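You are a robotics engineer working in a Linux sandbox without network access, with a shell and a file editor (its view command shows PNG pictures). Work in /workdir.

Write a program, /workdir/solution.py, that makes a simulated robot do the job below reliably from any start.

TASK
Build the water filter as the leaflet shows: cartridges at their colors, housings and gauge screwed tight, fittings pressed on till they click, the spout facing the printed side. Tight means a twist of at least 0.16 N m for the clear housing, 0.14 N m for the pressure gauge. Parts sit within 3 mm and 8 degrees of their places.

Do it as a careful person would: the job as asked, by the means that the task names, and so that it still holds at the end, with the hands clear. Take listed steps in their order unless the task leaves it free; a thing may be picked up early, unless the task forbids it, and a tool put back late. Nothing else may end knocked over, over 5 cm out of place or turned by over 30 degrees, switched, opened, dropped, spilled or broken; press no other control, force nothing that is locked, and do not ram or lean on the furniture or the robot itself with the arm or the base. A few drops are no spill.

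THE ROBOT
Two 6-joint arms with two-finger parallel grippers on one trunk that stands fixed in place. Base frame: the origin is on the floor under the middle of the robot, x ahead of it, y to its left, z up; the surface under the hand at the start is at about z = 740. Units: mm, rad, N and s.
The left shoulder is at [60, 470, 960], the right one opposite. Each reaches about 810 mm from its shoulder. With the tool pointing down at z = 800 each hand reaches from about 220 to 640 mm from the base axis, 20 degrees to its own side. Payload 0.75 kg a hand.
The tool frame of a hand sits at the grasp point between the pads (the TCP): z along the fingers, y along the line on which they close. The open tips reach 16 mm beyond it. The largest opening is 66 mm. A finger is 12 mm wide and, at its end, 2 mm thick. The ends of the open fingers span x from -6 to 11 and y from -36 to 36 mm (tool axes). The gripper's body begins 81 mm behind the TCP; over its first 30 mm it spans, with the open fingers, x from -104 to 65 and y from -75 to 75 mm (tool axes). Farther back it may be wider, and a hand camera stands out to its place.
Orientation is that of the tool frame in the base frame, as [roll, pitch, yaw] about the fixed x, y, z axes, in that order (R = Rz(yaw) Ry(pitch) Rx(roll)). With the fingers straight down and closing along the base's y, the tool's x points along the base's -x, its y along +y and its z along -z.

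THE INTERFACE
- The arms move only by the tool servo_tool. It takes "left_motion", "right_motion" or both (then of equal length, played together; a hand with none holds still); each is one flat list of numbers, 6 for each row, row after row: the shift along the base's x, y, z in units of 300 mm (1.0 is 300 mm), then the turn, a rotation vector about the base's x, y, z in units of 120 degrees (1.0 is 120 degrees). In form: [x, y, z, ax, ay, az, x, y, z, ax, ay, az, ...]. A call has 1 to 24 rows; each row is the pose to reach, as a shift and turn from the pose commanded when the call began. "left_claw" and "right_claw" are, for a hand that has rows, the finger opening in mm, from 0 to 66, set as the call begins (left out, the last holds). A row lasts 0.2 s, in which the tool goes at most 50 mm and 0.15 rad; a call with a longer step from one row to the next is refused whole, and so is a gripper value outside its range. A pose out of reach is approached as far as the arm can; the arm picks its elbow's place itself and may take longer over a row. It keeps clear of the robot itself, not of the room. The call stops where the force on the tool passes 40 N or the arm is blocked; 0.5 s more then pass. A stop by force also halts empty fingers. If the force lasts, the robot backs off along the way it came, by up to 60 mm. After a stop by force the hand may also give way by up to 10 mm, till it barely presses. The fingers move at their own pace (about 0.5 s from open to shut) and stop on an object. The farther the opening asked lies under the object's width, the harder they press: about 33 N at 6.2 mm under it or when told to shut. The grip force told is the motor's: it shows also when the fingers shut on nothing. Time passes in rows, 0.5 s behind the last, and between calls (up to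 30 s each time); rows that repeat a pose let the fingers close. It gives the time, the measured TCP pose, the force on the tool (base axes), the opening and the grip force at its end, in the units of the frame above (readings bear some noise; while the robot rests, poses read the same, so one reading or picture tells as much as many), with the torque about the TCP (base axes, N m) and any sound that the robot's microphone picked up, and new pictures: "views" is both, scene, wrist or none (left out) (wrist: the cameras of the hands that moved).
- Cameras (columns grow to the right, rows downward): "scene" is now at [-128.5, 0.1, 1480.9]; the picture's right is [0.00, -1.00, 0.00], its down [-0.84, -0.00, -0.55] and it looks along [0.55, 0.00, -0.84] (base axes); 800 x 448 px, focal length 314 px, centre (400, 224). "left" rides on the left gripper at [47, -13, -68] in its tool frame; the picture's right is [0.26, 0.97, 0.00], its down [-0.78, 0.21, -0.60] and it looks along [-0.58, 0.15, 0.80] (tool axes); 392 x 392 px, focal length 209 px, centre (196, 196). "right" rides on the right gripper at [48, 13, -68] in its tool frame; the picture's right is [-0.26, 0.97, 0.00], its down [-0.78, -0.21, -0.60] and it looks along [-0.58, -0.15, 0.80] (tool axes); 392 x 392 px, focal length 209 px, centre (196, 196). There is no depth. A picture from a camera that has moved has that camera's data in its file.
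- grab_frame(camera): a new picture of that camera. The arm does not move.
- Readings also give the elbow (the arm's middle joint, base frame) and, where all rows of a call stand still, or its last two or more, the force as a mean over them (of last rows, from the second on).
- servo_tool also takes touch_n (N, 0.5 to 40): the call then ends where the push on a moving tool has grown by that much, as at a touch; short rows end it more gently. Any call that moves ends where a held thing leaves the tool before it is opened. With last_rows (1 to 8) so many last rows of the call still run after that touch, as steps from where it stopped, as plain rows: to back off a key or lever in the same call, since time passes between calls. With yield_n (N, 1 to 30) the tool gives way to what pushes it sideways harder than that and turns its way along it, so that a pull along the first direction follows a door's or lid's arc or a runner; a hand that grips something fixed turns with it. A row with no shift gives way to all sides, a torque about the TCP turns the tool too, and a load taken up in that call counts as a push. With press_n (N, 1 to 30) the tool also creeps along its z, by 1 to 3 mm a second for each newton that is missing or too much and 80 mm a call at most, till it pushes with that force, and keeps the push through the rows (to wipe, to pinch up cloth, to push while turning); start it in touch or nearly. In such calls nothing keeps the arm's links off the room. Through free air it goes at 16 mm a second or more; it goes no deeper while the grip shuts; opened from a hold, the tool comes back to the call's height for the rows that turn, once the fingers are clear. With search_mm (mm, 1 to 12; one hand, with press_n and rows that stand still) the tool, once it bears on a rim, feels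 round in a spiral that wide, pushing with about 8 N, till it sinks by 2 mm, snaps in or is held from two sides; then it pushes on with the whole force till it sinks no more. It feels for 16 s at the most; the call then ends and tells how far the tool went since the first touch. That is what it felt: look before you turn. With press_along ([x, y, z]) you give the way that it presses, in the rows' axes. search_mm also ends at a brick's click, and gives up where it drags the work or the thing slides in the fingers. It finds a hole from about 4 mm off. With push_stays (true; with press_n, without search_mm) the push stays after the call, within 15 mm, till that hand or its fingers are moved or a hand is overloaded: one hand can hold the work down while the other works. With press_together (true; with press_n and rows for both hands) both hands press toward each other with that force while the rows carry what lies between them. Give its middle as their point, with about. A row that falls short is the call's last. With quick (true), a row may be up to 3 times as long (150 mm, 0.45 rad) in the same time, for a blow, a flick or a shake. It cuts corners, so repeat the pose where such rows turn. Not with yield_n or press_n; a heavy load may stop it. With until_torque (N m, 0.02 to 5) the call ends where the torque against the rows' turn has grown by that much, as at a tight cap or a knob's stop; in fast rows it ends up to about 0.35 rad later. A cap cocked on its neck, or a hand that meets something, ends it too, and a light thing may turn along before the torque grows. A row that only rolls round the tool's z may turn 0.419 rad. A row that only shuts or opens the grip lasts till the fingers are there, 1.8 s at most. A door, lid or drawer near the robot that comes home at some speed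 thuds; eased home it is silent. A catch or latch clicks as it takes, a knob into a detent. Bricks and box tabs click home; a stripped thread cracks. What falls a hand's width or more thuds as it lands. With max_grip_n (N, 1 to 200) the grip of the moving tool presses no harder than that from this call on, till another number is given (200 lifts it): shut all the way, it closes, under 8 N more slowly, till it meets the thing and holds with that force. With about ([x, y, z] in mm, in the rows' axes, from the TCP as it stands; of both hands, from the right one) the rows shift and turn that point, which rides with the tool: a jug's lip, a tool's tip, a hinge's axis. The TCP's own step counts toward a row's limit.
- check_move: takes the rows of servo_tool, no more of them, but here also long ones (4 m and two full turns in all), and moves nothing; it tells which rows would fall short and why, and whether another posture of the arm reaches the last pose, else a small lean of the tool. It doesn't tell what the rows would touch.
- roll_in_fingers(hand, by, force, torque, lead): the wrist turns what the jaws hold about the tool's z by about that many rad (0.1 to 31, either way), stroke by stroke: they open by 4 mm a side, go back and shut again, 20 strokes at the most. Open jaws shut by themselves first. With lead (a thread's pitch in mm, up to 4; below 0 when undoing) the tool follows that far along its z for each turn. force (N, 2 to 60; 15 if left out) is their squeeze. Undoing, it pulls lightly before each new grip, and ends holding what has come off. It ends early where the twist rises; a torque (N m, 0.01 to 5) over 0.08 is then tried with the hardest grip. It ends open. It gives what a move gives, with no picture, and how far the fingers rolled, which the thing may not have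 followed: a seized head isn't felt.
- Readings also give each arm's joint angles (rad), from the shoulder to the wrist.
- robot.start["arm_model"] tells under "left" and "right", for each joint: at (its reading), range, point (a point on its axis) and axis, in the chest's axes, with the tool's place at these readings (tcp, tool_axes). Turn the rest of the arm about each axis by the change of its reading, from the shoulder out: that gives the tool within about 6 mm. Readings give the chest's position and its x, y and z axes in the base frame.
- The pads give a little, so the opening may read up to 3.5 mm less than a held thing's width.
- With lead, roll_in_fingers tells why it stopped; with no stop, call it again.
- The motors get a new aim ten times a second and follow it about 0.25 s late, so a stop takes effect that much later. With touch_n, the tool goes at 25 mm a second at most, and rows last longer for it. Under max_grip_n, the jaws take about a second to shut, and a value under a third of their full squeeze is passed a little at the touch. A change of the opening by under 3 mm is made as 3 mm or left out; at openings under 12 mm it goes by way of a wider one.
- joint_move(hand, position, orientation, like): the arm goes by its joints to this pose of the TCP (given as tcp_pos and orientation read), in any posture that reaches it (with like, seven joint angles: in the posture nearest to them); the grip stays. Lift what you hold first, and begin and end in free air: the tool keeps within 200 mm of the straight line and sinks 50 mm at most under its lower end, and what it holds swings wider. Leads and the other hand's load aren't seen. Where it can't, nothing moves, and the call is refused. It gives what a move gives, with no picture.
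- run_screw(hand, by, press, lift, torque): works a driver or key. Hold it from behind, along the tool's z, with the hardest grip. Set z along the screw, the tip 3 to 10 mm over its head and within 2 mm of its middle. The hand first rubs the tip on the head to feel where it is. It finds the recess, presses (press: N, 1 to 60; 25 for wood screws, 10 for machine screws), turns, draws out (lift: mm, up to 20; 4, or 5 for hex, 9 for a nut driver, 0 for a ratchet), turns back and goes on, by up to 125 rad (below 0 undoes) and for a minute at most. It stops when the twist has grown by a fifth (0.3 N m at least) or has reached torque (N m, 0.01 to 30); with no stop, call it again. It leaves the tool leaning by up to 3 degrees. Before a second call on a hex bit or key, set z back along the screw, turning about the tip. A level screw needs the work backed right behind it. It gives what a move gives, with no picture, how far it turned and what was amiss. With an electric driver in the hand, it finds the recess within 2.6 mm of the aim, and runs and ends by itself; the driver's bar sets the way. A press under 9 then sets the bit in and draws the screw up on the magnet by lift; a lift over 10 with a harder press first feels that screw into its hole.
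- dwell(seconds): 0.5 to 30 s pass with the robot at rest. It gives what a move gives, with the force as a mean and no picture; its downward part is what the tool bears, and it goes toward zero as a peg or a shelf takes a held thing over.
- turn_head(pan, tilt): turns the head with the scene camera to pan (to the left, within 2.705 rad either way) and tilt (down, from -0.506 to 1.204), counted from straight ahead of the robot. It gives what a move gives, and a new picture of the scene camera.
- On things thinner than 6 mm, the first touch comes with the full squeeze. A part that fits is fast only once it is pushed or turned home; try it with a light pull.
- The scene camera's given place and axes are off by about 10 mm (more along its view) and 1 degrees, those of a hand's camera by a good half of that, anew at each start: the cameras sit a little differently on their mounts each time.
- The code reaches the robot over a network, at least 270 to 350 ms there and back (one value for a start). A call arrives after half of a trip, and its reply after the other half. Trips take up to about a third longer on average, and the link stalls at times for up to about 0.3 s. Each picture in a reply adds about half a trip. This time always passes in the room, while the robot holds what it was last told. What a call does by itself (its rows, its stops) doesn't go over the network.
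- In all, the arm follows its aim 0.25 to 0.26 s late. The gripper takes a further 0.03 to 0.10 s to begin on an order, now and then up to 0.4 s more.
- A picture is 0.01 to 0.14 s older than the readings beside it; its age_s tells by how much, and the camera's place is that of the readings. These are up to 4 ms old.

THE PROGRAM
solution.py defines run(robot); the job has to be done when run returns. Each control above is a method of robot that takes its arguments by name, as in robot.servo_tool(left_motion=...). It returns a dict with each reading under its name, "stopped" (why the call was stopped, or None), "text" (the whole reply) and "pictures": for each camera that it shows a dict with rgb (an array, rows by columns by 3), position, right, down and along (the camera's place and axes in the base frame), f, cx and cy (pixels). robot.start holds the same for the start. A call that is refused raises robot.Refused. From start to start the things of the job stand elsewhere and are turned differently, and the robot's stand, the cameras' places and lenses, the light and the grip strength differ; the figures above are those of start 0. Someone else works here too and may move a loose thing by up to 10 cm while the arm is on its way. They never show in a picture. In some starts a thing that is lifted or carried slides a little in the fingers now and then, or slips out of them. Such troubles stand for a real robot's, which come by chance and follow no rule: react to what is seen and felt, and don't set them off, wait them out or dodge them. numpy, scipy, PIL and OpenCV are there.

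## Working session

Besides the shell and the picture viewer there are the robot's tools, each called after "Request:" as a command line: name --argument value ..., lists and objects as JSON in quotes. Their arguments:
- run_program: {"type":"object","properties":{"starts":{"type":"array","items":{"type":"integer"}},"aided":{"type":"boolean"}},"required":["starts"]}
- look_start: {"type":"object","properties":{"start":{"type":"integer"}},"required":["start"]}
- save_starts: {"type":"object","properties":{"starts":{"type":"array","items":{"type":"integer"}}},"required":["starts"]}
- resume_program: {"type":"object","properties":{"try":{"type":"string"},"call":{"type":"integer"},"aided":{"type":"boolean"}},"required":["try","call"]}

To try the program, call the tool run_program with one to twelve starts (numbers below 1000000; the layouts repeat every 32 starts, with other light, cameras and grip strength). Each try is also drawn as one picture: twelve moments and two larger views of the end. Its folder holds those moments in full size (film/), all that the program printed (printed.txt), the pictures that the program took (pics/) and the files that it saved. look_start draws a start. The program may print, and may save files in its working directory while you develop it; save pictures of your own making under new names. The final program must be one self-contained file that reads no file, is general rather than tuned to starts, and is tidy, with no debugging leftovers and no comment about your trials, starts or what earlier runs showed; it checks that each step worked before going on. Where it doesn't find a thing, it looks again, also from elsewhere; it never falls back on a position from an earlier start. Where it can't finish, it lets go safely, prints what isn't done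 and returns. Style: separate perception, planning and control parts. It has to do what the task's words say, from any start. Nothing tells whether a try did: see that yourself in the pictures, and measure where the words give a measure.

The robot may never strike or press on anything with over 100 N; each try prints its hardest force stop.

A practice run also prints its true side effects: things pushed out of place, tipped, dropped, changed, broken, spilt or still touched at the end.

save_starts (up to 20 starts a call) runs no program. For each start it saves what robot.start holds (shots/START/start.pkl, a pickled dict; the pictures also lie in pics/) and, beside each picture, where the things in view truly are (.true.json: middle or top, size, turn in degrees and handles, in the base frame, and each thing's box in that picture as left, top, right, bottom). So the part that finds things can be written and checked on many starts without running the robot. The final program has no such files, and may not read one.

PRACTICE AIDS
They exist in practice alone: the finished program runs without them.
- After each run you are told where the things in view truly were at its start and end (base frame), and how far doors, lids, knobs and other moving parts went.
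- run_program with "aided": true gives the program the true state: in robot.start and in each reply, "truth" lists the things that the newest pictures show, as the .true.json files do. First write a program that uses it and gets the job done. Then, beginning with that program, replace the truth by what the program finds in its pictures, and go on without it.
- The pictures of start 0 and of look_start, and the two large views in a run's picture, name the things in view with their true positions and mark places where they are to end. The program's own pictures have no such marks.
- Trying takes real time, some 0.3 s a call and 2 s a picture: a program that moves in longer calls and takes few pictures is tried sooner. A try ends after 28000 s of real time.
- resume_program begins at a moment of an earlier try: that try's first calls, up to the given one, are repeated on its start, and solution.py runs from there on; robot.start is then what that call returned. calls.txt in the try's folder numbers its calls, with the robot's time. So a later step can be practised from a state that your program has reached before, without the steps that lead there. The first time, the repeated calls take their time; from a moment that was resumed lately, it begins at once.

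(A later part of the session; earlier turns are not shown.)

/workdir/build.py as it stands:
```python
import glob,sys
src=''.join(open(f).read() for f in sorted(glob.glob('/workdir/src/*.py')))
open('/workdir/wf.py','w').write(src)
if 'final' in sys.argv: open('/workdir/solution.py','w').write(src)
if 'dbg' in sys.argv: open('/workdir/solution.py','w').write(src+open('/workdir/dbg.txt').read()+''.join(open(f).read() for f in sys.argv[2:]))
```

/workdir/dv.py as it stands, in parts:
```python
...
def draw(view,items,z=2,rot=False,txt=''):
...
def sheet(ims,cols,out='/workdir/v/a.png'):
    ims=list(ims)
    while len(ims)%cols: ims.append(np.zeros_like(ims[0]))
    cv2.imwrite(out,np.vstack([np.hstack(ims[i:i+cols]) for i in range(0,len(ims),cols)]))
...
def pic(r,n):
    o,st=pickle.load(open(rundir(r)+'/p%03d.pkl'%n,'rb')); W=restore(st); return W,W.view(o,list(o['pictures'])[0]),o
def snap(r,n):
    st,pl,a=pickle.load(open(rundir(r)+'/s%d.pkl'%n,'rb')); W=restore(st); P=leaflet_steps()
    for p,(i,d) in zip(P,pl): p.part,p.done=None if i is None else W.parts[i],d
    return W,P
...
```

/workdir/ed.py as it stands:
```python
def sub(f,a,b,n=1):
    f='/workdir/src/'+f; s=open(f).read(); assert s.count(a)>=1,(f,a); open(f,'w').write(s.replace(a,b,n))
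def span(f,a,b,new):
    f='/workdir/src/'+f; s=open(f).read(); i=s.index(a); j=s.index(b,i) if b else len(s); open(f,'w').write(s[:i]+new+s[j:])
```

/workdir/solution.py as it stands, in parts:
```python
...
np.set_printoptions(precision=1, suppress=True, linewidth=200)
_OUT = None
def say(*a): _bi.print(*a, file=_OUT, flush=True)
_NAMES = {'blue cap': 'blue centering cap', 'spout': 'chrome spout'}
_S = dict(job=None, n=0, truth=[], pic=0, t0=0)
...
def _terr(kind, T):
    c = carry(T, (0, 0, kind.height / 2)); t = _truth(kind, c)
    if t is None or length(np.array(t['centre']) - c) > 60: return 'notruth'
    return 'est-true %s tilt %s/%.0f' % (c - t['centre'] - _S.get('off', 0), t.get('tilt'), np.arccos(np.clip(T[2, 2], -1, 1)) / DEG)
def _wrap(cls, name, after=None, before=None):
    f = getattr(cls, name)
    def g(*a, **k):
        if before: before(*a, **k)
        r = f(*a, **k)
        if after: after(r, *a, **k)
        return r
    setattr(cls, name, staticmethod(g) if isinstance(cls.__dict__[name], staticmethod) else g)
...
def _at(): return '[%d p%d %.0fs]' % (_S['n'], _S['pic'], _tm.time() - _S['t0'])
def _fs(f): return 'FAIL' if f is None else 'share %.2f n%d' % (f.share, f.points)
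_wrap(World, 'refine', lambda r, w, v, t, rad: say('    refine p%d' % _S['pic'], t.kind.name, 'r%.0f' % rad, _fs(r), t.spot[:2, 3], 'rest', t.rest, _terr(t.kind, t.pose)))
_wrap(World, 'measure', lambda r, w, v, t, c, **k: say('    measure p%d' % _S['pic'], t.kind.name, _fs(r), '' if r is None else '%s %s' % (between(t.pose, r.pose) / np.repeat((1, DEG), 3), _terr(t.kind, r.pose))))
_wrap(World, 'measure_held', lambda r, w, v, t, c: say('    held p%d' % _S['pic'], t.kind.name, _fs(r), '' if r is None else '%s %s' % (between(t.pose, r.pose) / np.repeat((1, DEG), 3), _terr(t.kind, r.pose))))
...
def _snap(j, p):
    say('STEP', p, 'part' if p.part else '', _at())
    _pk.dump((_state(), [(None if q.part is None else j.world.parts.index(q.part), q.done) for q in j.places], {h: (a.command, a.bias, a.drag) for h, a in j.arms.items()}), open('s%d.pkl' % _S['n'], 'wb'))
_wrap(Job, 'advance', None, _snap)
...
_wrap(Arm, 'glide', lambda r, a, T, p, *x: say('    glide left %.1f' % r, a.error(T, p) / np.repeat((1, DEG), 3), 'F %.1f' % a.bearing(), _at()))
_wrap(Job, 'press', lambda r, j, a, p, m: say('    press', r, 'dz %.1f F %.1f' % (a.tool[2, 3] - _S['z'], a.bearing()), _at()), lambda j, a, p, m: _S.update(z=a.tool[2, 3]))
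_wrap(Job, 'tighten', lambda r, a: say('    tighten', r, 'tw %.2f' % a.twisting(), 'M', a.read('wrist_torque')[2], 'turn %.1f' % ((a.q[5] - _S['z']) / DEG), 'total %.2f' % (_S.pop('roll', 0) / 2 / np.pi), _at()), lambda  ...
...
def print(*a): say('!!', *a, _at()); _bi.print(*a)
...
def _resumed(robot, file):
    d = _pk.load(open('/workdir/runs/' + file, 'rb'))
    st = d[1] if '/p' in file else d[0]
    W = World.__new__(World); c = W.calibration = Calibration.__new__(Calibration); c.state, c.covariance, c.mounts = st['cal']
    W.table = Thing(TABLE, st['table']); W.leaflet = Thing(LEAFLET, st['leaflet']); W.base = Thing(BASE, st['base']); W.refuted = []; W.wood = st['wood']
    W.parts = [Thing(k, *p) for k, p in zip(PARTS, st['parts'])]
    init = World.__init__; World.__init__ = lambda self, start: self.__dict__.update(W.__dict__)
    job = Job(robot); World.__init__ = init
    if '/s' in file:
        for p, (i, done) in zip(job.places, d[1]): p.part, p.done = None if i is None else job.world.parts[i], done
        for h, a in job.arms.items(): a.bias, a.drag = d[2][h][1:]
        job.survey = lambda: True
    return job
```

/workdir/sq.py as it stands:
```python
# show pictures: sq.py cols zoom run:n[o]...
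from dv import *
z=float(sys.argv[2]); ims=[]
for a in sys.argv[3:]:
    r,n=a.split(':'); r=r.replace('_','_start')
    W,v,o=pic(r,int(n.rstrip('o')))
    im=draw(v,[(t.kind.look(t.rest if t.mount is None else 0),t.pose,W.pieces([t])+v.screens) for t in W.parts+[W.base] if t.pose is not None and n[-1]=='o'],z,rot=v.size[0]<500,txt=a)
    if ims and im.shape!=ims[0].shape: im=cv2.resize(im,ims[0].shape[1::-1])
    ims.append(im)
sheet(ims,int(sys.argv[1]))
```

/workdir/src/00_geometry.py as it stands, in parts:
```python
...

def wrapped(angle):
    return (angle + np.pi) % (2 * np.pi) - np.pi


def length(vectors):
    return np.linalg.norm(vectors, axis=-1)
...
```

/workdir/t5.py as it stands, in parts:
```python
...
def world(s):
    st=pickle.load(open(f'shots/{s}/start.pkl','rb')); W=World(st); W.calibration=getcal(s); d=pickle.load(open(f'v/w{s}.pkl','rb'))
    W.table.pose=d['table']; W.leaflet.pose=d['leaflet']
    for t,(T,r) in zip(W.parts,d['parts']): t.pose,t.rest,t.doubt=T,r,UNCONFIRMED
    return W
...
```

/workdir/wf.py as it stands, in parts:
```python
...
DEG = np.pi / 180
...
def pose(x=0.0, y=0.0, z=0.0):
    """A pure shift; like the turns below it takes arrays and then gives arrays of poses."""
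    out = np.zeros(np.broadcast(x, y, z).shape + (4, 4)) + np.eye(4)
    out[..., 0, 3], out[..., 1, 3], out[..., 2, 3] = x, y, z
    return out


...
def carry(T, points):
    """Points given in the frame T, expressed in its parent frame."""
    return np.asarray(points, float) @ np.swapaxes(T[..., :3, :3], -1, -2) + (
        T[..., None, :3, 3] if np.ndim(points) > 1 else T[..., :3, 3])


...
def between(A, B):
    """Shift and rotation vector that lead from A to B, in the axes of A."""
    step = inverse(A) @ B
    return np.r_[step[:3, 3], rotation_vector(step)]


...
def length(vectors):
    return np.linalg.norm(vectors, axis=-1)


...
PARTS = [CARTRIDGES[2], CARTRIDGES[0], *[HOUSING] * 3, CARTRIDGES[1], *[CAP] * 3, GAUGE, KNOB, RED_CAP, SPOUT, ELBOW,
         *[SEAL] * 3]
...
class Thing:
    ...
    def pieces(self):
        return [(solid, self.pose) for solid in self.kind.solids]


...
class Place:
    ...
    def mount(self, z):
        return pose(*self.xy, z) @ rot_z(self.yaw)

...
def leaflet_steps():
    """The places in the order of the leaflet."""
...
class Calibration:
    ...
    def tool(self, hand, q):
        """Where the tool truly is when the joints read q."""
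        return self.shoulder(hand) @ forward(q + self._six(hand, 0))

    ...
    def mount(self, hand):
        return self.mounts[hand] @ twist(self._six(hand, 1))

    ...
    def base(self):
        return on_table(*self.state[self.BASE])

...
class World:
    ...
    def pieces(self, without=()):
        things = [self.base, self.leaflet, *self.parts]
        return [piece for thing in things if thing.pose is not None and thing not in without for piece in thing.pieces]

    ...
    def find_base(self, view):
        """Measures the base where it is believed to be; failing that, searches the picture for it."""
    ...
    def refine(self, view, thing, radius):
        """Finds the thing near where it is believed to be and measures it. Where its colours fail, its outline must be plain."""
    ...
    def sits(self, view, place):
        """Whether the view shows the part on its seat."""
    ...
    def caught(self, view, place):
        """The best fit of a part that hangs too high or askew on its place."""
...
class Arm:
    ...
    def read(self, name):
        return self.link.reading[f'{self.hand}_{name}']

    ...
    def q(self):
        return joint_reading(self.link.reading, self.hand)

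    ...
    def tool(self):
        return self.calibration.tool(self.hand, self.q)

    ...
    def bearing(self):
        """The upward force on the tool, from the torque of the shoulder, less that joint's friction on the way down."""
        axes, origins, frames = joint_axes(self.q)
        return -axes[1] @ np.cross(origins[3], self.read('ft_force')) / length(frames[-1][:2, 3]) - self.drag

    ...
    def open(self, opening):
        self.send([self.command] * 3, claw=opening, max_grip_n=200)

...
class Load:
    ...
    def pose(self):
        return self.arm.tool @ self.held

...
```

```bash
cd /workdir; python3 - <<'E'
s=open('dbg.txt').read()
def sub(a,b):
    global s
    assert a in s,a
    s=s.replace(a,b)
sub("""_wrap(World, 'refine', lambda r, w, v, t, rad: say('    refine p%d' % _S['pic'], t.kind.name, 'r%.0f' % rad, _fs(r), t.spot""",
"""_wrap(World, 'refine', lambda r, w, v, t, rad: say('    refine p%d' % _S['pic'], t.kind.name, 'r%.0f' % rad, 'ok' if r else 'FAIL', _fs(_S.get('fit')), t.spot""")
i=s.index("_wrap(World, 'measure',"); j=s.index('\n',i)
s=s[:i]+"""_wrap(World, 'measure', lambda r, w, v, t, c: say('    measure p%d' % _S['pic'], t.kind.name, 'ok' if r else 'FAIL', _fs(_S['fit']), '%s %s' % (between(_S['mp'], _S['fit'].pose) / np.repeat((1, DEG), 3), _terr(t.kind, _S['fit'].pose))), lambda w, v, t, c: _S.update(mp=t.pose))
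_wrap(World, 'sits', lambda r, w, v, p: say('    sits', r, _at()))
_wrap(World, 'caught', lambda r, w, v, p: say('    caught', _fs(r), between(w.base.pose @ p.seat, r.pose) / np.repeat((1, DEG), 3)))"""+s[j:]
sub("world.parts.index(q.part), q.done)","world.parts.index(q.part), q.fixed, q.seen)")
sub("say('STEP', p, 'part' if p.part else '', _at())","say('STEP', p, 'part' if p.part else '', 'seen' * p.seen, 'fixed' * p.fixed, _at())")
sub("_wrap(Job, 'press', lambda r, j, a, p, m: say('    press', r, 'dz %.1f F %.1f' % (a.tool[2, 3] - _S['z'], a.bearing()), _at()), lambda j, a, p, m: _S.update(z=a.tool[2, 3]))",
"_wrap(Job, 'press', lambda r, j, a, *x: say('    press', j.link.clicked, 'dz %.1f F %.1f' % (a.tool[2, 3] - _S['z'], a.bearing()), 'ft', a.read('ft_force'), _at()), lambda j, a, *x: _S.update(z=a.tool[2, 3]))")
sub("for p, (i, done) in zip(job.places, d[1]): p.part, p.done = None if i is None else job.world.parts[i], done",
"for p, (i, *f) in zip(job.places, d[1]): p.part, p.fixed, p.seen = None if i is None else job.world.parts[i], bool(f[0] and p.fixing), f[-1]")
open('dbg.txt','w').write(s)
s=open('dv.py').read()
sub("for p,(i,d) in zip(P,pl): p.part,p.done=None if i is None else W.parts[i],d","for p,(i,*f) in zip(P,pl): p.part,p.fixed,p.seen=None if i is None else W.parts[i],bool(f[0] and p.fixing),f[-1]")
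open('dv.py','w').write(s)
E
cat > lint.py <<'E'
import ast,sys,builtins,re,symtable
src=open('/workdir/wf.py').read(); tree=ast.parse(src)
top=symtable.symtable(src,'wf','exec'); defined={s.get_name() for s in top.get_symbols() if s.is_assigned() or s.is_imported()}
def walk(t):
    for s in t.get_symbols():
        if s.is_global() and s.is_referenced() and s.get_name() not in defined and not hasattr(builtins,s.get_name()): print('undefined',s.get_name(),t.get_name())
        if t.get_type()=='function' and s.is_local() and s.is_assigned() and not s.is_referenced() and s.get_name()!='_' and not any(s.get_name() in [x.get_name() for x in c.get_symbols()] for c in t.get_children()): print('unused local',s.get_name(),t.get_name())
    for c in t.get_children(): walk(c)
walk(top)
names=[n.name for n in ast.walk(tree) if isinstance(n,(ast.FunctionDef,ast.ClassDef))]+list(defined)
for n in set(names):
    if len(re.findall(r'\b'+n+r'\b',src))<2 and not n.startswith('__'): print('unused',n)
import numpy as np,cv2
known=set(names)|{n.attr for n in ast.walk(tree) if isinstance(n,ast.Attribute) and isinstance(n.ctx,ast.Store)}|{n.target.id for n in ast.walk(tree) if isinstance(n,ast.AnnAssign)}|{n.id for n in ast.walk(tree) if isinstance(n,ast.Name) and isinstance(n.ctx,ast.Store)}
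for o in (np,np.ndarray,np.linalg,np.random,np.random.default_rng(),cv2,list,dict,str,np.add): known|=set(dir(o))
print('attrs?',{n.attr for n in ast.walk(tree) if isinstance(n,ast.Attribute)}-known)
print('long',[i+1 for i,l in enumerate(src.split('\n')) if len(l)>135])
E
python3 build.py; python3 lint.py; cat x_only.py; cat fake.py | head -50
```

```text
unused local angles drum
unused local scale drum
unused local arc ring_solids
unused local grid edge_offsets
unused local tilts grasps_of
unused local top pushes_of
unused local ahead pushes_of
unused local hand grasp_costs
unused local last hemmed_in
unused local relief overlook
unused local relief glances
unused local poses base_costs
unused local relief base_costs
unused local here base_grasp
unused local start send
unused local postures plan
unused wrapped
attrs? {'equations', 'from_euler', 'from_matrix', 'as_rotvec', 'simplices', 'as_matrix', 'as_euler', 'Refused'}
long [1211, 1426]

ONLY = [SPOUT]
def SETUP(job):
    adv = job.advance
    job.advance = lambda place: place.kind not in ONLY or adv(place)
# offline smoke test of the survey on recorded pictures is done by t11
```

```bash
cd /workdir; python3 - <<'E'
from ed import *
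sub('00_geometry.py','''def wrapped(angle):
    return (angle + np.pi) % (2 * np.pi) - np.pi


''','')
s=open('dbg.txt').read(); s=s.replace("_OUT = None\n","_OUT = None\ndef wrapped(angle): return (angle + np.pi) % (2 * np.pi) - np.pi\n",1); open('dbg.txt','w').write(s)
s=open('dv.py').read(); s+="\ndef wrapped(angle): return (angle + np.pi) % (2 * np.pi) - np.pi\n"; open('dv.py','w').write(s)
E
grep -n "FAIL" runs/031_start*/t.txt | grep refine | head -40
grep -n "p9[0-4]\b" runs/031_start14/t.txt | head -20
```

```text
runs/031_start0/t.txt:20:    refine p21 pressure gauge r25 FAIL [ 404. -260.] rest 0 est-true [ 1.1 -0.2  0.2] tilt 0/0
runs/031_start0/t.txt:23:    refine p21 pressure gauge r25 FAIL [ 401.9 -260.3] rest 0 est-true [-1.  -0.5  0.2] tilt 0/0
runs/031_start0/t.txt:61:    refine p37 inlet elbow r5 FAIL [326.1 601.6] rest 2 est-true [6.4 5.4 1.6] tilt 91/90
runs/031_start0/t.txt:67:    refine p40 inlet elbow r5 FAIL [325.9 601.6] rest 2 est-true [6.2 5.4 1.6] tilt 91/90
runs/031_start0/t.txt:73:    refine p43 inlet elbow r5 FAIL [325.9 601.4] rest 2 est-true [6.2 5.2 1.6] tilt 91/90
runs/031_start1/t.txt:378:    refine p160 clear housing r5 FAIL [579.2 -54.5] rest 1 est-true [32.7  6.9 -0.2] tilt 90/90
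runs/031_start14/t.txt:64:    refine p40 inlet elbow r5 FAIL [ 446.9 -600.9] rest 0 est-true [-57.1 -17.6  -0.1] tilt 0/0
runs/031_start14/t.txt:186:    refine p82 orange cartridge r2 FAIL [496.9 147.3] rest 0 est-true [1.2 0.6 0. ] tilt 0/0
runs/031_start14/t.txt:187:    refine p82 orange cartridge r60 FAIL [496.9 147.3] rest 0 est-true [1.2 0.6 0. ] tilt 0/0
runs/031_start15/t.txt:18:    refine p21 pressure gauge r25 FAIL [ 359.9 -304.1] rest 0 est-true [1.1 2.3 0.2] tilt 0/0
runs/031_start15/t.txt:21:    refine p21 pressure gauge r25 FAIL [ 360.1 -306.3] rest 0 est-true [1.3 0.1 0.2] tilt 0/0
runs/031_start16/t.txt:137:    refine p69 rubber seal r5 FAIL [476.  600.2] rest 0 notruth
runs/031_start16/t.txt:138:    refine p69 rubber seal r60 FAIL [476.  600.2] rest 0 notruth
runs/031_start16/t.txt:174:    refine p83 orange cartridge r2 FAIL [470.4 306.7] rest 0 est-true [-2.3  1.3  0. ] tilt 0/0
runs/031_start16/t.txt:353:    refine p153 clear housing r5 FAIL [ 368.2 -125.3] rest 1 est-true [33.8 -5.7 -0.2] tilt 90/90
runs/031_start16/t.txt:395:    refine p170 spout r5 FAIL [ 326.2 -480.3] rest 0 est-true [15.9 11.9 -0.1] tilt 0/0
runs/031_start16/t.txt:399:    refine p172 spout r25 FAIL [ 326.2 -480.3] rest 0 est-true [15.9 11.9 -0.1] tilt 0/0
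runs/031_start16/t.txt:400:    refine p172 spout r60 FAIL [ 326.2 -480.3] rest 0 est-true [15.9 11.9 -0.1] tilt 0/0
runs/031_start16/t.txt:405:    refine p174 spout r25 FAIL [ 380.4 -488.5] rest 1 notruth
runs/031_start16/t.txt:406:    refine p174 spout r60 FAIL [ 380.4 -488.5] rest 1 notruth
runs/031_start16/t.txt:411:    refine p176 spout r25 FAIL [ 374.1 -520.8] rest 1 notruth
runs/031_start16/t.txt:412:    refine p176 spout r60 FAIL [ 374.1 -520.8] rest 1 notruth
runs/031_start16/t.txt:417:    refine p178 spout r25 FAIL [ 344.5 -540.7] rest 1 notruth
runs/031_start16/t.txt:418:    refine p178 spout r60 FAIL [ 344.5 -540.7] rest 1 notruth
runs/031_start16/t.txt:423:    refine p180 spout r25 FAIL [ 287.6 -465. ] rest 1 notruth
runs/031_start16/t.txt:424:    refine p180 spout r60 FAIL [ 287.6 -465. ] rest 1 notruth
runs/031_start16/t.txt:429:    refine p182 spout r25 FAIL [ 285.2 -496. ] rest 2 notruth
runs/031_start16/t.txt:430:    refine p182 spout r60 FAIL [ 285.2 -496. ] rest 2 notruth
runs/031_start16/t.txt:435:    refine p184 spout r25 FAIL [ 333.  -439.1] rest 2 notruth
runs/031_start16/t.txt:436:    refine p184 spout r60 FAIL [ 333.  -439.1] rest 2 notruth
runs/031_start16/t.txt:444:    refine p189 spout r25 FAIL [245.9 336.1] rest 1 notruth
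runs/031_start16/t.txt:445:    refine p189 spout r60 FAIL [245.9 336.1] rest 1 notruth
runs/031_start16/t.txt:453:    refine p194 spout r25 FAIL [231.8 363.4] rest 2 notruth
runs/031_start16/t.txt:454:    refine p194 spout r60 FAIL [231.8 363.4] rest 2 notruth
runs/031_start16/t.txt:462:    refine p199 spout r25 FAIL [236.9 303. ] rest 1 notruth
runs/031_start16/t.txt:463:    refine p199 spout r60 FAIL [236.9 303. ] rest 1 notruth
runs/031_start16/t.txt:471:    refine p204 spout r25 FAIL [213.2 344.4] rest 2 notruth
runs/031_start16/t.txt:472:    refine p204 spout r60 FAIL [213.2 344.4] rest 2 notruth
runs/031_start16/t.txt:480:    refine p209 spout r25 FAIL [214.2  50.5] rest 2 notruth
runs/031_start16/t.txt:481:    refine p209 spout r60 FAIL [214.2  50.5] rest 2 notruth
206:    base p90 share 0.98 n291 moved [-0.1  0.3 -0.2] est-true [0.1 2.5] -0.1
207:    held p90 rubber seal share 1.00 n68 [ 0.9  0.5 -0.9  0.1 -1.5  0.2] est-true [ 1.2 -0.9 -1.6] tilt 0/1
208:    enter left 0.4 [ 1.2 -0.5  3.6 -0.8 -0.6  0.2] F 1.7 q [-59.  58.  41.  -5.  64.  10.] [751 p90 1609s]
209:    glide left 12.1 [ -0.7   0.8 -12.1   0.4  -0.    0.1] F 4.2 [758 p90 1626s]
210:    base p91 share 0.92 n239 moved [-0.1 -0.  -0. ] est-true [0.1 2.6] -0.1
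211:    held p91 rubber seal share 0.95 n73 [ -0.8  -0.4   6.1  -0.2 -11.6  -0.4] est-true [ 0.3  0.7 -0.4] tilt 16/12
212:    base p92 share 0.89 n281 moved [-0.   0.1  0.1] est-true [0.2 2.6] 0.0
213:    measure p92 rubber seal FAIL 
214:!! Trying again: the rubber seal of stage 3 does not sit well [763 p92 1637s]
215:STEP rubber seal of stage 3 part [769 p92 1647s]
216:STEP rubber seal of stage 3 part [769 p92 1647s]
217:STEP rubber seal of stage 3 part [769 p92 1647s]
218:STEP rubber seal of stage 3 part [769 p92 1647s]
219:STEP rubber seal of stage 3 part [769 p92 1647s]
220:STEP rubber seal of stage 3 part [769 p92 1647s]
221:STEP rubber seal of stage 3 part [769 p92 1647s]
222:STEP rubber seal of stage 3 part [769 p92 1647s]
223:STEP rubber seal of stage 3 part [769 p92 1647s]
224:STEP rubber seal of stage 3 part [769 p92 1647s]
225:STEP rubber seal of stage 3 part [769 p92 1647s]
```

```bash
cd /workdir; cat > t31.py <<'E'
from dv import *
K={k.name:k for k in PARTS}
def near(W,name,xy): return min([t for t in W.parts if t.kind.name==name and t.pose is not None],key=lambda t:length(t.pose[:2,3]-xy))
for r,n,name,xy,rad in [('0',37,'inlet elbow',(326,601),5),('0',21,'pressure gauge',(404,-260),25),('1',160,'clear housing',(579,-54),5),('14',40,'inlet elbow',(447,-600),5),('14',82,'orange cartridge',(497,147),2),('15',21,'pressure gauge',(360,-304),25),('16',69,'rubber seal',(476,600),5),('16',83,'orange cartridge',(470,306),2),('16',153,'clear housing',(368,-125),5),('16',170,'spout',(326,-480),5),('16',172,'spout',(326,-480),25),('16',174,'spout',(380,-488),25),('16',176,'spout',(374,-520),25),('16',189,'spout',(245,336),25),('16',194,'spout',(231,363),25)]:
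    W,v,o=pic('031_start'+r,n)
    try: t=near(W,name,xy)
    except ValueError: print(r,n,'none'); continue
    b=t.pose.copy(); t0=time.time()
    ok=W.refine(v,t,rad)
    print(r,n,name,ok,between(b,t.pose)/np.repeat((1,DEG),3),'%.1fs'%(time.time()-t0), '' if ok else W.refine(v,t,60))
for r,n,k in [('14',92,6),('15',66,None),('1',140,None),('1',152,None)]:
    os.system(f'grep -n "p{n} " runs/031_start{r}/t.txt | head -4; grep -n "p{n-1} " runs/031_start{r}/t.txt | head -3')
E
python3 t31.py
```

```text
212:    base p92 share 0.89 n281 moved [-0.   0.1  0.1] est-true [0.2 2.6] 0.0
213:    measure p92 rubber seal FAIL 
214:!! Trying again: the rubber seal of stage 3 does not sit well [763 p92 1637s]
215:STEP rubber seal of stage 3 part [769 p92 1647s]
210:    base p91 share 0.92 n239 moved [-0.1 -0.  -0. ] est-true [0.1 2.6] -0.1
211:    held p91 rubber seal share 0.95 n73 [ -0.8  -0.4   6.1  -0.2 -11.6  -0.4] est-true [ 0.3  0.7 -0.4] tilt 16/12
143:    base p66 share 0.89 n212 moved [ 0.1  0.  -0.1] est-true [ 4.9 -1.2] 0.1
144:    measure p66 rubber seal FAIL 
145:!! Trying again: the rubber seal of stage 1 does not sit well [508 p66 1161s]
146:STEP rubber seal of stage 1 part [513 p66 1169s]
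141:    base p65 share 0.91 n167 moved [ 0.  -0.1  0.1] est-true [ 4.9 -1.1] 0.1
142:    held p65 rubber seal share 0.89 n66 [-0.1  0.1  3.   0.2 -6.6  0.3] est-true [ 0.6 -0.1 -0.8] tilt 17/7
326:    base p140 share 0.99 n213 moved [-0.4 -0.1 -0. ] est-true [-3.1  3.6] 0.4
327:    measure p140 clear housing FAIL 
328:!! Trying again: the clear housing of stage 1 does not sit well [1030 p140 2306s]
329:STEP clear housing of stage 1 part [1035 p140 2314s]
324:    base p139 share 0.99 n145 moved [ 0.7 -0.   0.1] est-true [-3.2  3.1] 0.5
325:    held p139 clear housing share 0.93 n99 [-1.1  0.6  0.1  0.3  0.5 -0.1] est-true [ 1.6  1.8 -1.3] tilt 2/1
357:    base p152 share 0.89 n129 moved [-0.7 -0.3  0. ] est-true [-3.3  4.6] 0.4
358:    measure p152 clear housing share 0.79 n72 [ 0.2 -0.1  3.6  1.2  2.2  0. ] est-true [-0.3 -3.1 -0.5] tilt 0/3
359:!! Trying again: the clear housing of stage 2 does not sit well [1216 p152 3209s]
360:STEP clear housing of stage 2 part [1221 p152 3217s]
355:    base p151 share 0.96 n99 moved [ 1.1  0.7 -0. ] est-true [-3.6  5.2] 0.4
356:    held p151 clear housing share 0.92 n140 [ 7.2 -0.2  0.3 -0.1 -3.5  0.2] est-true [ 1.  -1.6 -0.9] tilt 3/4
0 37 inlet elbow False [ 0.  0.  0. -0.  0. -0.] 0.1s False
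0 21 pressure gauge False [0. 0. 0. 0. 0. 0.] 0.1s False
1 160 clear housing False [0. 0. 0. 0. 0. 0.] 0.1s True
14 40 inlet elbow False [ 0.  0.  0.  0.  0. -0.] 0.1s True
14 82 orange cartridge True [-1.17  0.3   0.    0.    0.    0.  ] 0.0s 
15 21 pressure gauge False [0. 0. 0. 0. 0. 0.] 0.2s False
16 69 rubber seal False [ 0.  0.  0.  0.  0. -0.] 0.1s False
16 83 orange cartridge True [ 1.42 -4.83  0.    0.    0.   -0.  ] 0.1s 
16 153 clear housing False [ 0.  0.  0.  0. -0. -0.] 0.2s True
16 170 spout True [ 0.03  1.04  0.    0.    0.   -1.96] 0.2s 
16 172 spout True [-0.14  0.98  0.    0.    0.    3.74] 1.2s 
16 174 spout False [ 0. -0. -0. -0. -0. -0.] 0.8s False
16 176 spout False [ 0.  0.  0. -0.  0.  0.] 1.4s False
16 189 spout False [ 0.  0.  0. -0. -0. -0.] 0.5s False
16 194 spout False [ 0.  0.  0. -0. -0.  0.] 0.5s False
```

```bash
cd /workdir; python3 sq.py 3 1.4 031_0:37o 031_0:21o 031_15:21o 031_0:37 031_0:21 031_15:21; sed -n 55,80p runs/031_start0/t.txt
```

```text
    held p34 inlet elbow share 0.83 n96 [ 0.1  1.4 -0.2  0.1 -0.4  0. ] est-true [7.4 4.7 1.6] tilt 91/90
    glide left 2.2 [-1.5 -1.3 -2.2 -0.1 -0.1  0. ] F 9.1 [176 p34 526s]
STEP inlet elbow  [179 p34 530s]
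    base p35 share 1.00 n213 moved [ 0.  -0.1  0. ] est-true [ 6.  -0.3] 0.1
    refine p36 inlet elbow r5 share 0.88 n78 [326.1 601.6] rest 2 est-true [6.4 5.4 1.6] tilt 91/90
  pick inlet elbow left cost 4.8 grasp 187 w 38.4 lean 50>40 to [325. 600.] rest 0 [184 p36 550s]
    refine p37 inlet elbow r5 FAIL [326.1 601.6] rest 2 est-true [6.4 5.4 1.6] tilt 91/90
!! Trying again: the inlet elbow is not where it was [186 p37 554s]
STEP inlet elbow  [191 p37 561s]
    base p38 share 0.99 n212 moved [ 0.  -0.1 -0. ] est-true [ 5.9 -0.3] 0.1
    refine p39 inlet elbow r25 share 0.82 n74 [325.9 601.6] rest 2 est-true [6.2 5.4 1.6] tilt 91/90
  pick inlet elbow left cost 6.7 grasp 187 w 38.4 lean 50>40 to [325. 600.] rest 0 [194 p39 578s]
    refine p40 inlet elbow r5 FAIL [325.9 601.6] rest 2 est-true [6.2 5.4 1.6] tilt 91/90
!! Trying again: the inlet elbow is not where it was [196 p40 583s]
STEP inlet elbow  [201 p40 591s]
    base p41 share 1.00 n213 moved [ 0.  -0.1 -0. ] est-true [ 5.8 -0.3] 0.1
    refine p42 inlet elbow r25 share 0.74 n64 [325.9 601.4] rest 2 est-true [6.2 5.2 1.6] tilt 91/90
  pick inlet elbow left cost 7.0 grasp 187 w 38.4 lean 50>40 to [325. 600.] rest 0 [204 p42 607s]
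    refine p43 inlet elbow r5 FAIL [325.9 601.4] rest 2 est-true [6.2 5.2 1.6] tilt 91/90
!! Trying again: the inlet elbow is not where it was [206 p43 611s]
STEP inlet elbow  [211 p43 619s]
    base p44 share 0.99 n212 moved [ 0.  -0.1  0. ] est-true [ 5.7 -0.3] 0.1
    refine p45 inlet elbow r25 share 1.00 n91 [326.2 601.4] rest 2 est-true [6.5 5.1 1.6] tilt 91/90
  pick inlet elbow left cost 8.7 grasp 80 w 38.4 lean 40>50 to [325. 600.] rest 0 [214 p45 635s]
    refine p46 inlet elbow r5 share 0.98 n94 [326.2 601.6] rest 2 est-true [6.5 5.4 1.6] tilt 91/90
    glide left 0.2 [-0.  -0.3 -0.2  0.3  0.1  0.2] F 0.7 [219 p46 644s]
```

View /workdir/v/a.png

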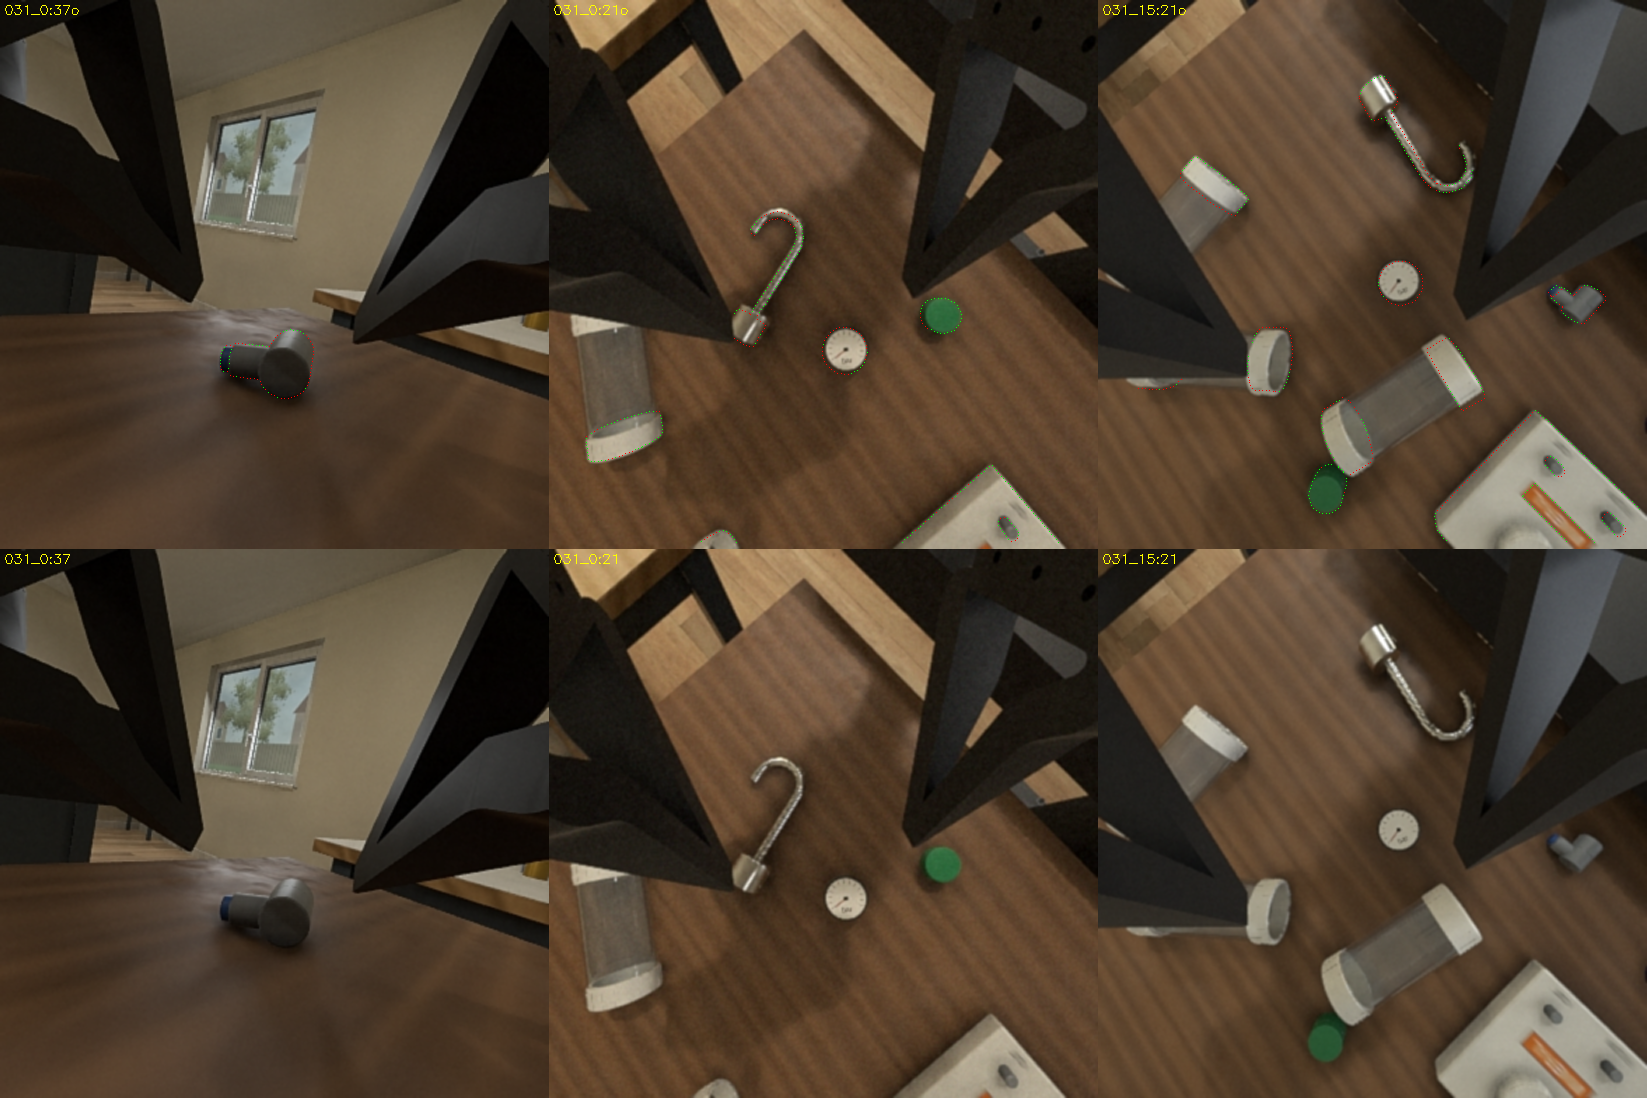

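```bash
cd /workdir; cat > t32.py <<'E'
from dv import *
ims=[]
for r,n,k,fixed in [('14',92,6,0),('15',66,4,0),('1',140,13,0),('1',152,14,0)]:
    W,v,o=pic('031_start'+r,n); P=leaflet_steps()[k]
    P.part=min([t for t in W.parts if t.mount is not None and t.kind is P.kind],key=lambda t:length(t.mount[:2,3]-P.xy))
    W.find_base(v); t0=time.time()
    print(r,n,P,W.sits(v,P),between(P.seat,P.part.mount)/np.repeat((1,DEG),3))
    f=W.caught(v,P); print('   caught',f.share,f.points,between(W.base.pose@P.seat,f.pose)/np.repeat((1,DEG),3),'%.1fs'%(time.time()-t0))
    print('   truth',[(t['centre'],t.get('tilt')) for t in o['truth'] if t['name']==P.kind.name and length(np.array(t['centre'][:2])-f.pose[:2,3])<30], carry(f.pose,(0,0,P.kind.height/2)))
    ims.append(draw(v,[(P.kind.solids,f.pose,W.pieces([P.part])+v.screens)],1.6,True))
sheet(ims,2)
E
python3 t32.py
```

```text
14 92 rubber seal of stage 3 False [0. 0. 0. 0. 0. 0.]
   caught 0.9733333333333334 73 [-0.29 -0.14 22.54  2.39 -5.83 -0.41] 1.0s
   truth [([375.0, -94.0, 806.0], 15)] [375.36 -90.61 807.01]
15 66 rubber seal of stage 1 False [0. 0. 0. 0. 0. 0.]
   caught 0.9358974358974359 73 [-0.21  0.37 20.87  2.6   1.16  0.01] 1.0s
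   truth [([398.0, 136.0, 807.0], 16)] [403.53 134.44 805.36]
1 140 clear housing of stage 1 True [-0.01  0.01 -0.06 -0.18 -0.12  0.  ]
   caught 0.8214285714285714 23 [-0.02 -0.04  3.62 -0.72 -0.82 -0.  ] 5.3s
   truth [([346.0, -110.0, 841.0], 0)] [ 342.18 -107.97  844.5 ]
1 152 clear housing of stage 2 True [ 0.07 -0.38  3.67  1.08  2.21  0.  ]
   caught 0.9347826086956522 129 [ 4.84 -2.63  3.56 -0.09 -0.15 -0.  ] 5.6s
   truth [([352.0, -17.0, 845.0], 0)] [349.42 -13.62 844.46]
```

View /workdir/v/a.png

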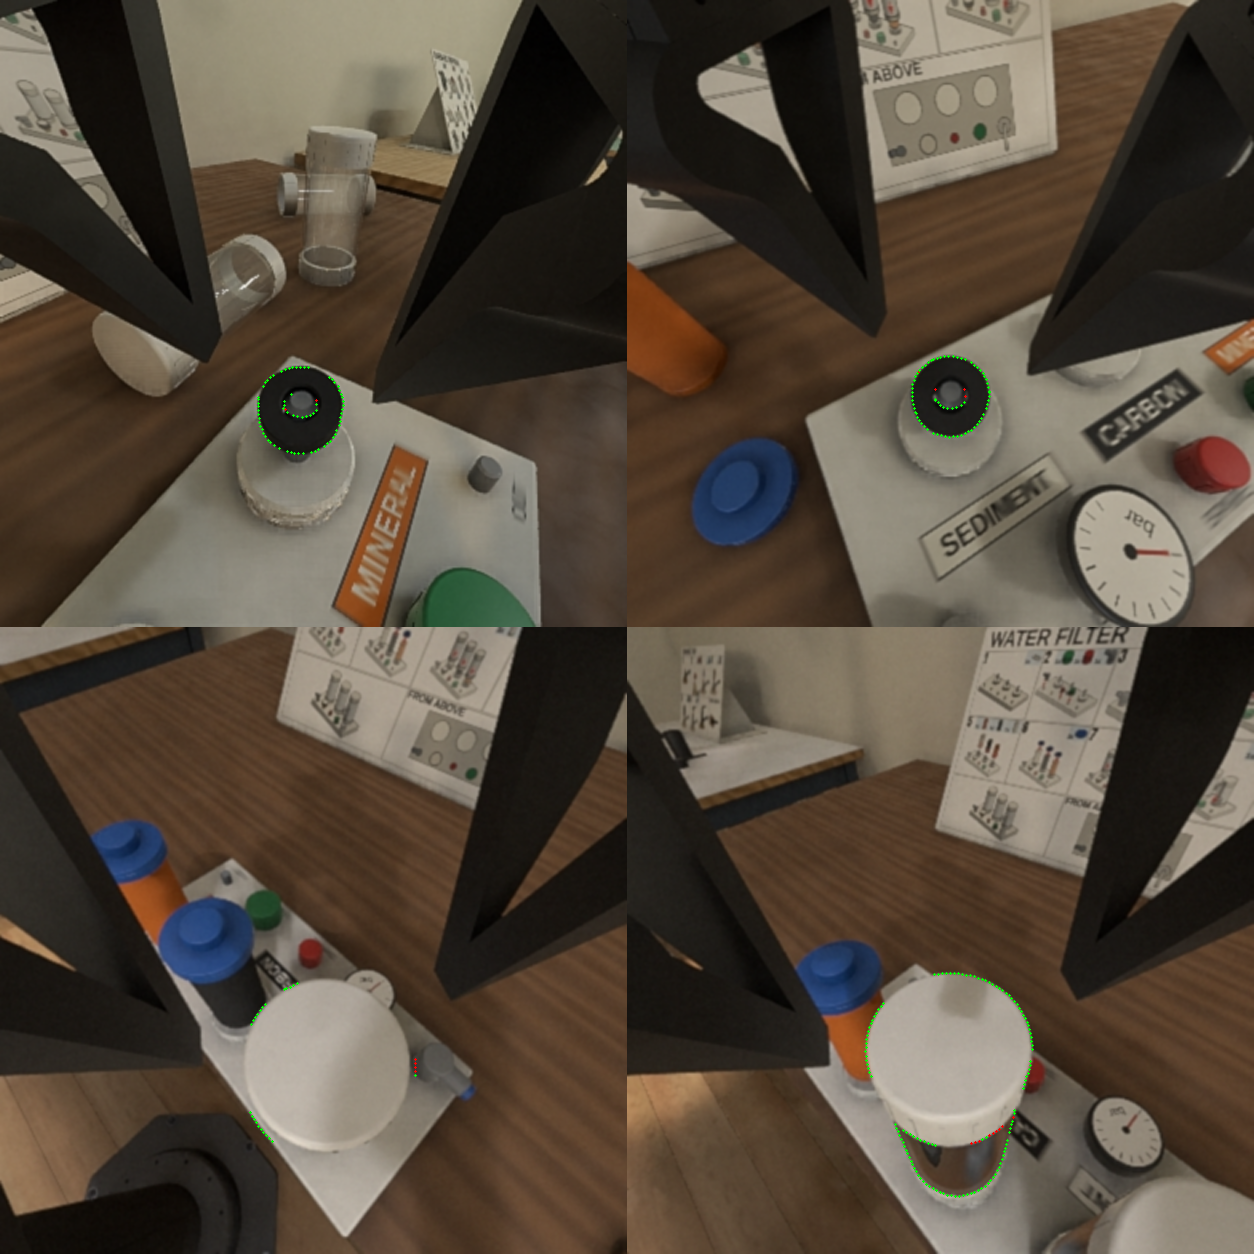

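```bash
cd /workdir; python3 build.py dbg; python3 -c "import solution"; df -h /workdir | tail -1; du -sh runs; free -m
```

```text
/dev/vda        252G  3.1G   79G   4% /
1.6G	runs
               total        used        free      shared  buff/cache   available
Mem:            3984         354        3516          13         344        3630
Swap:              0           0           0
```

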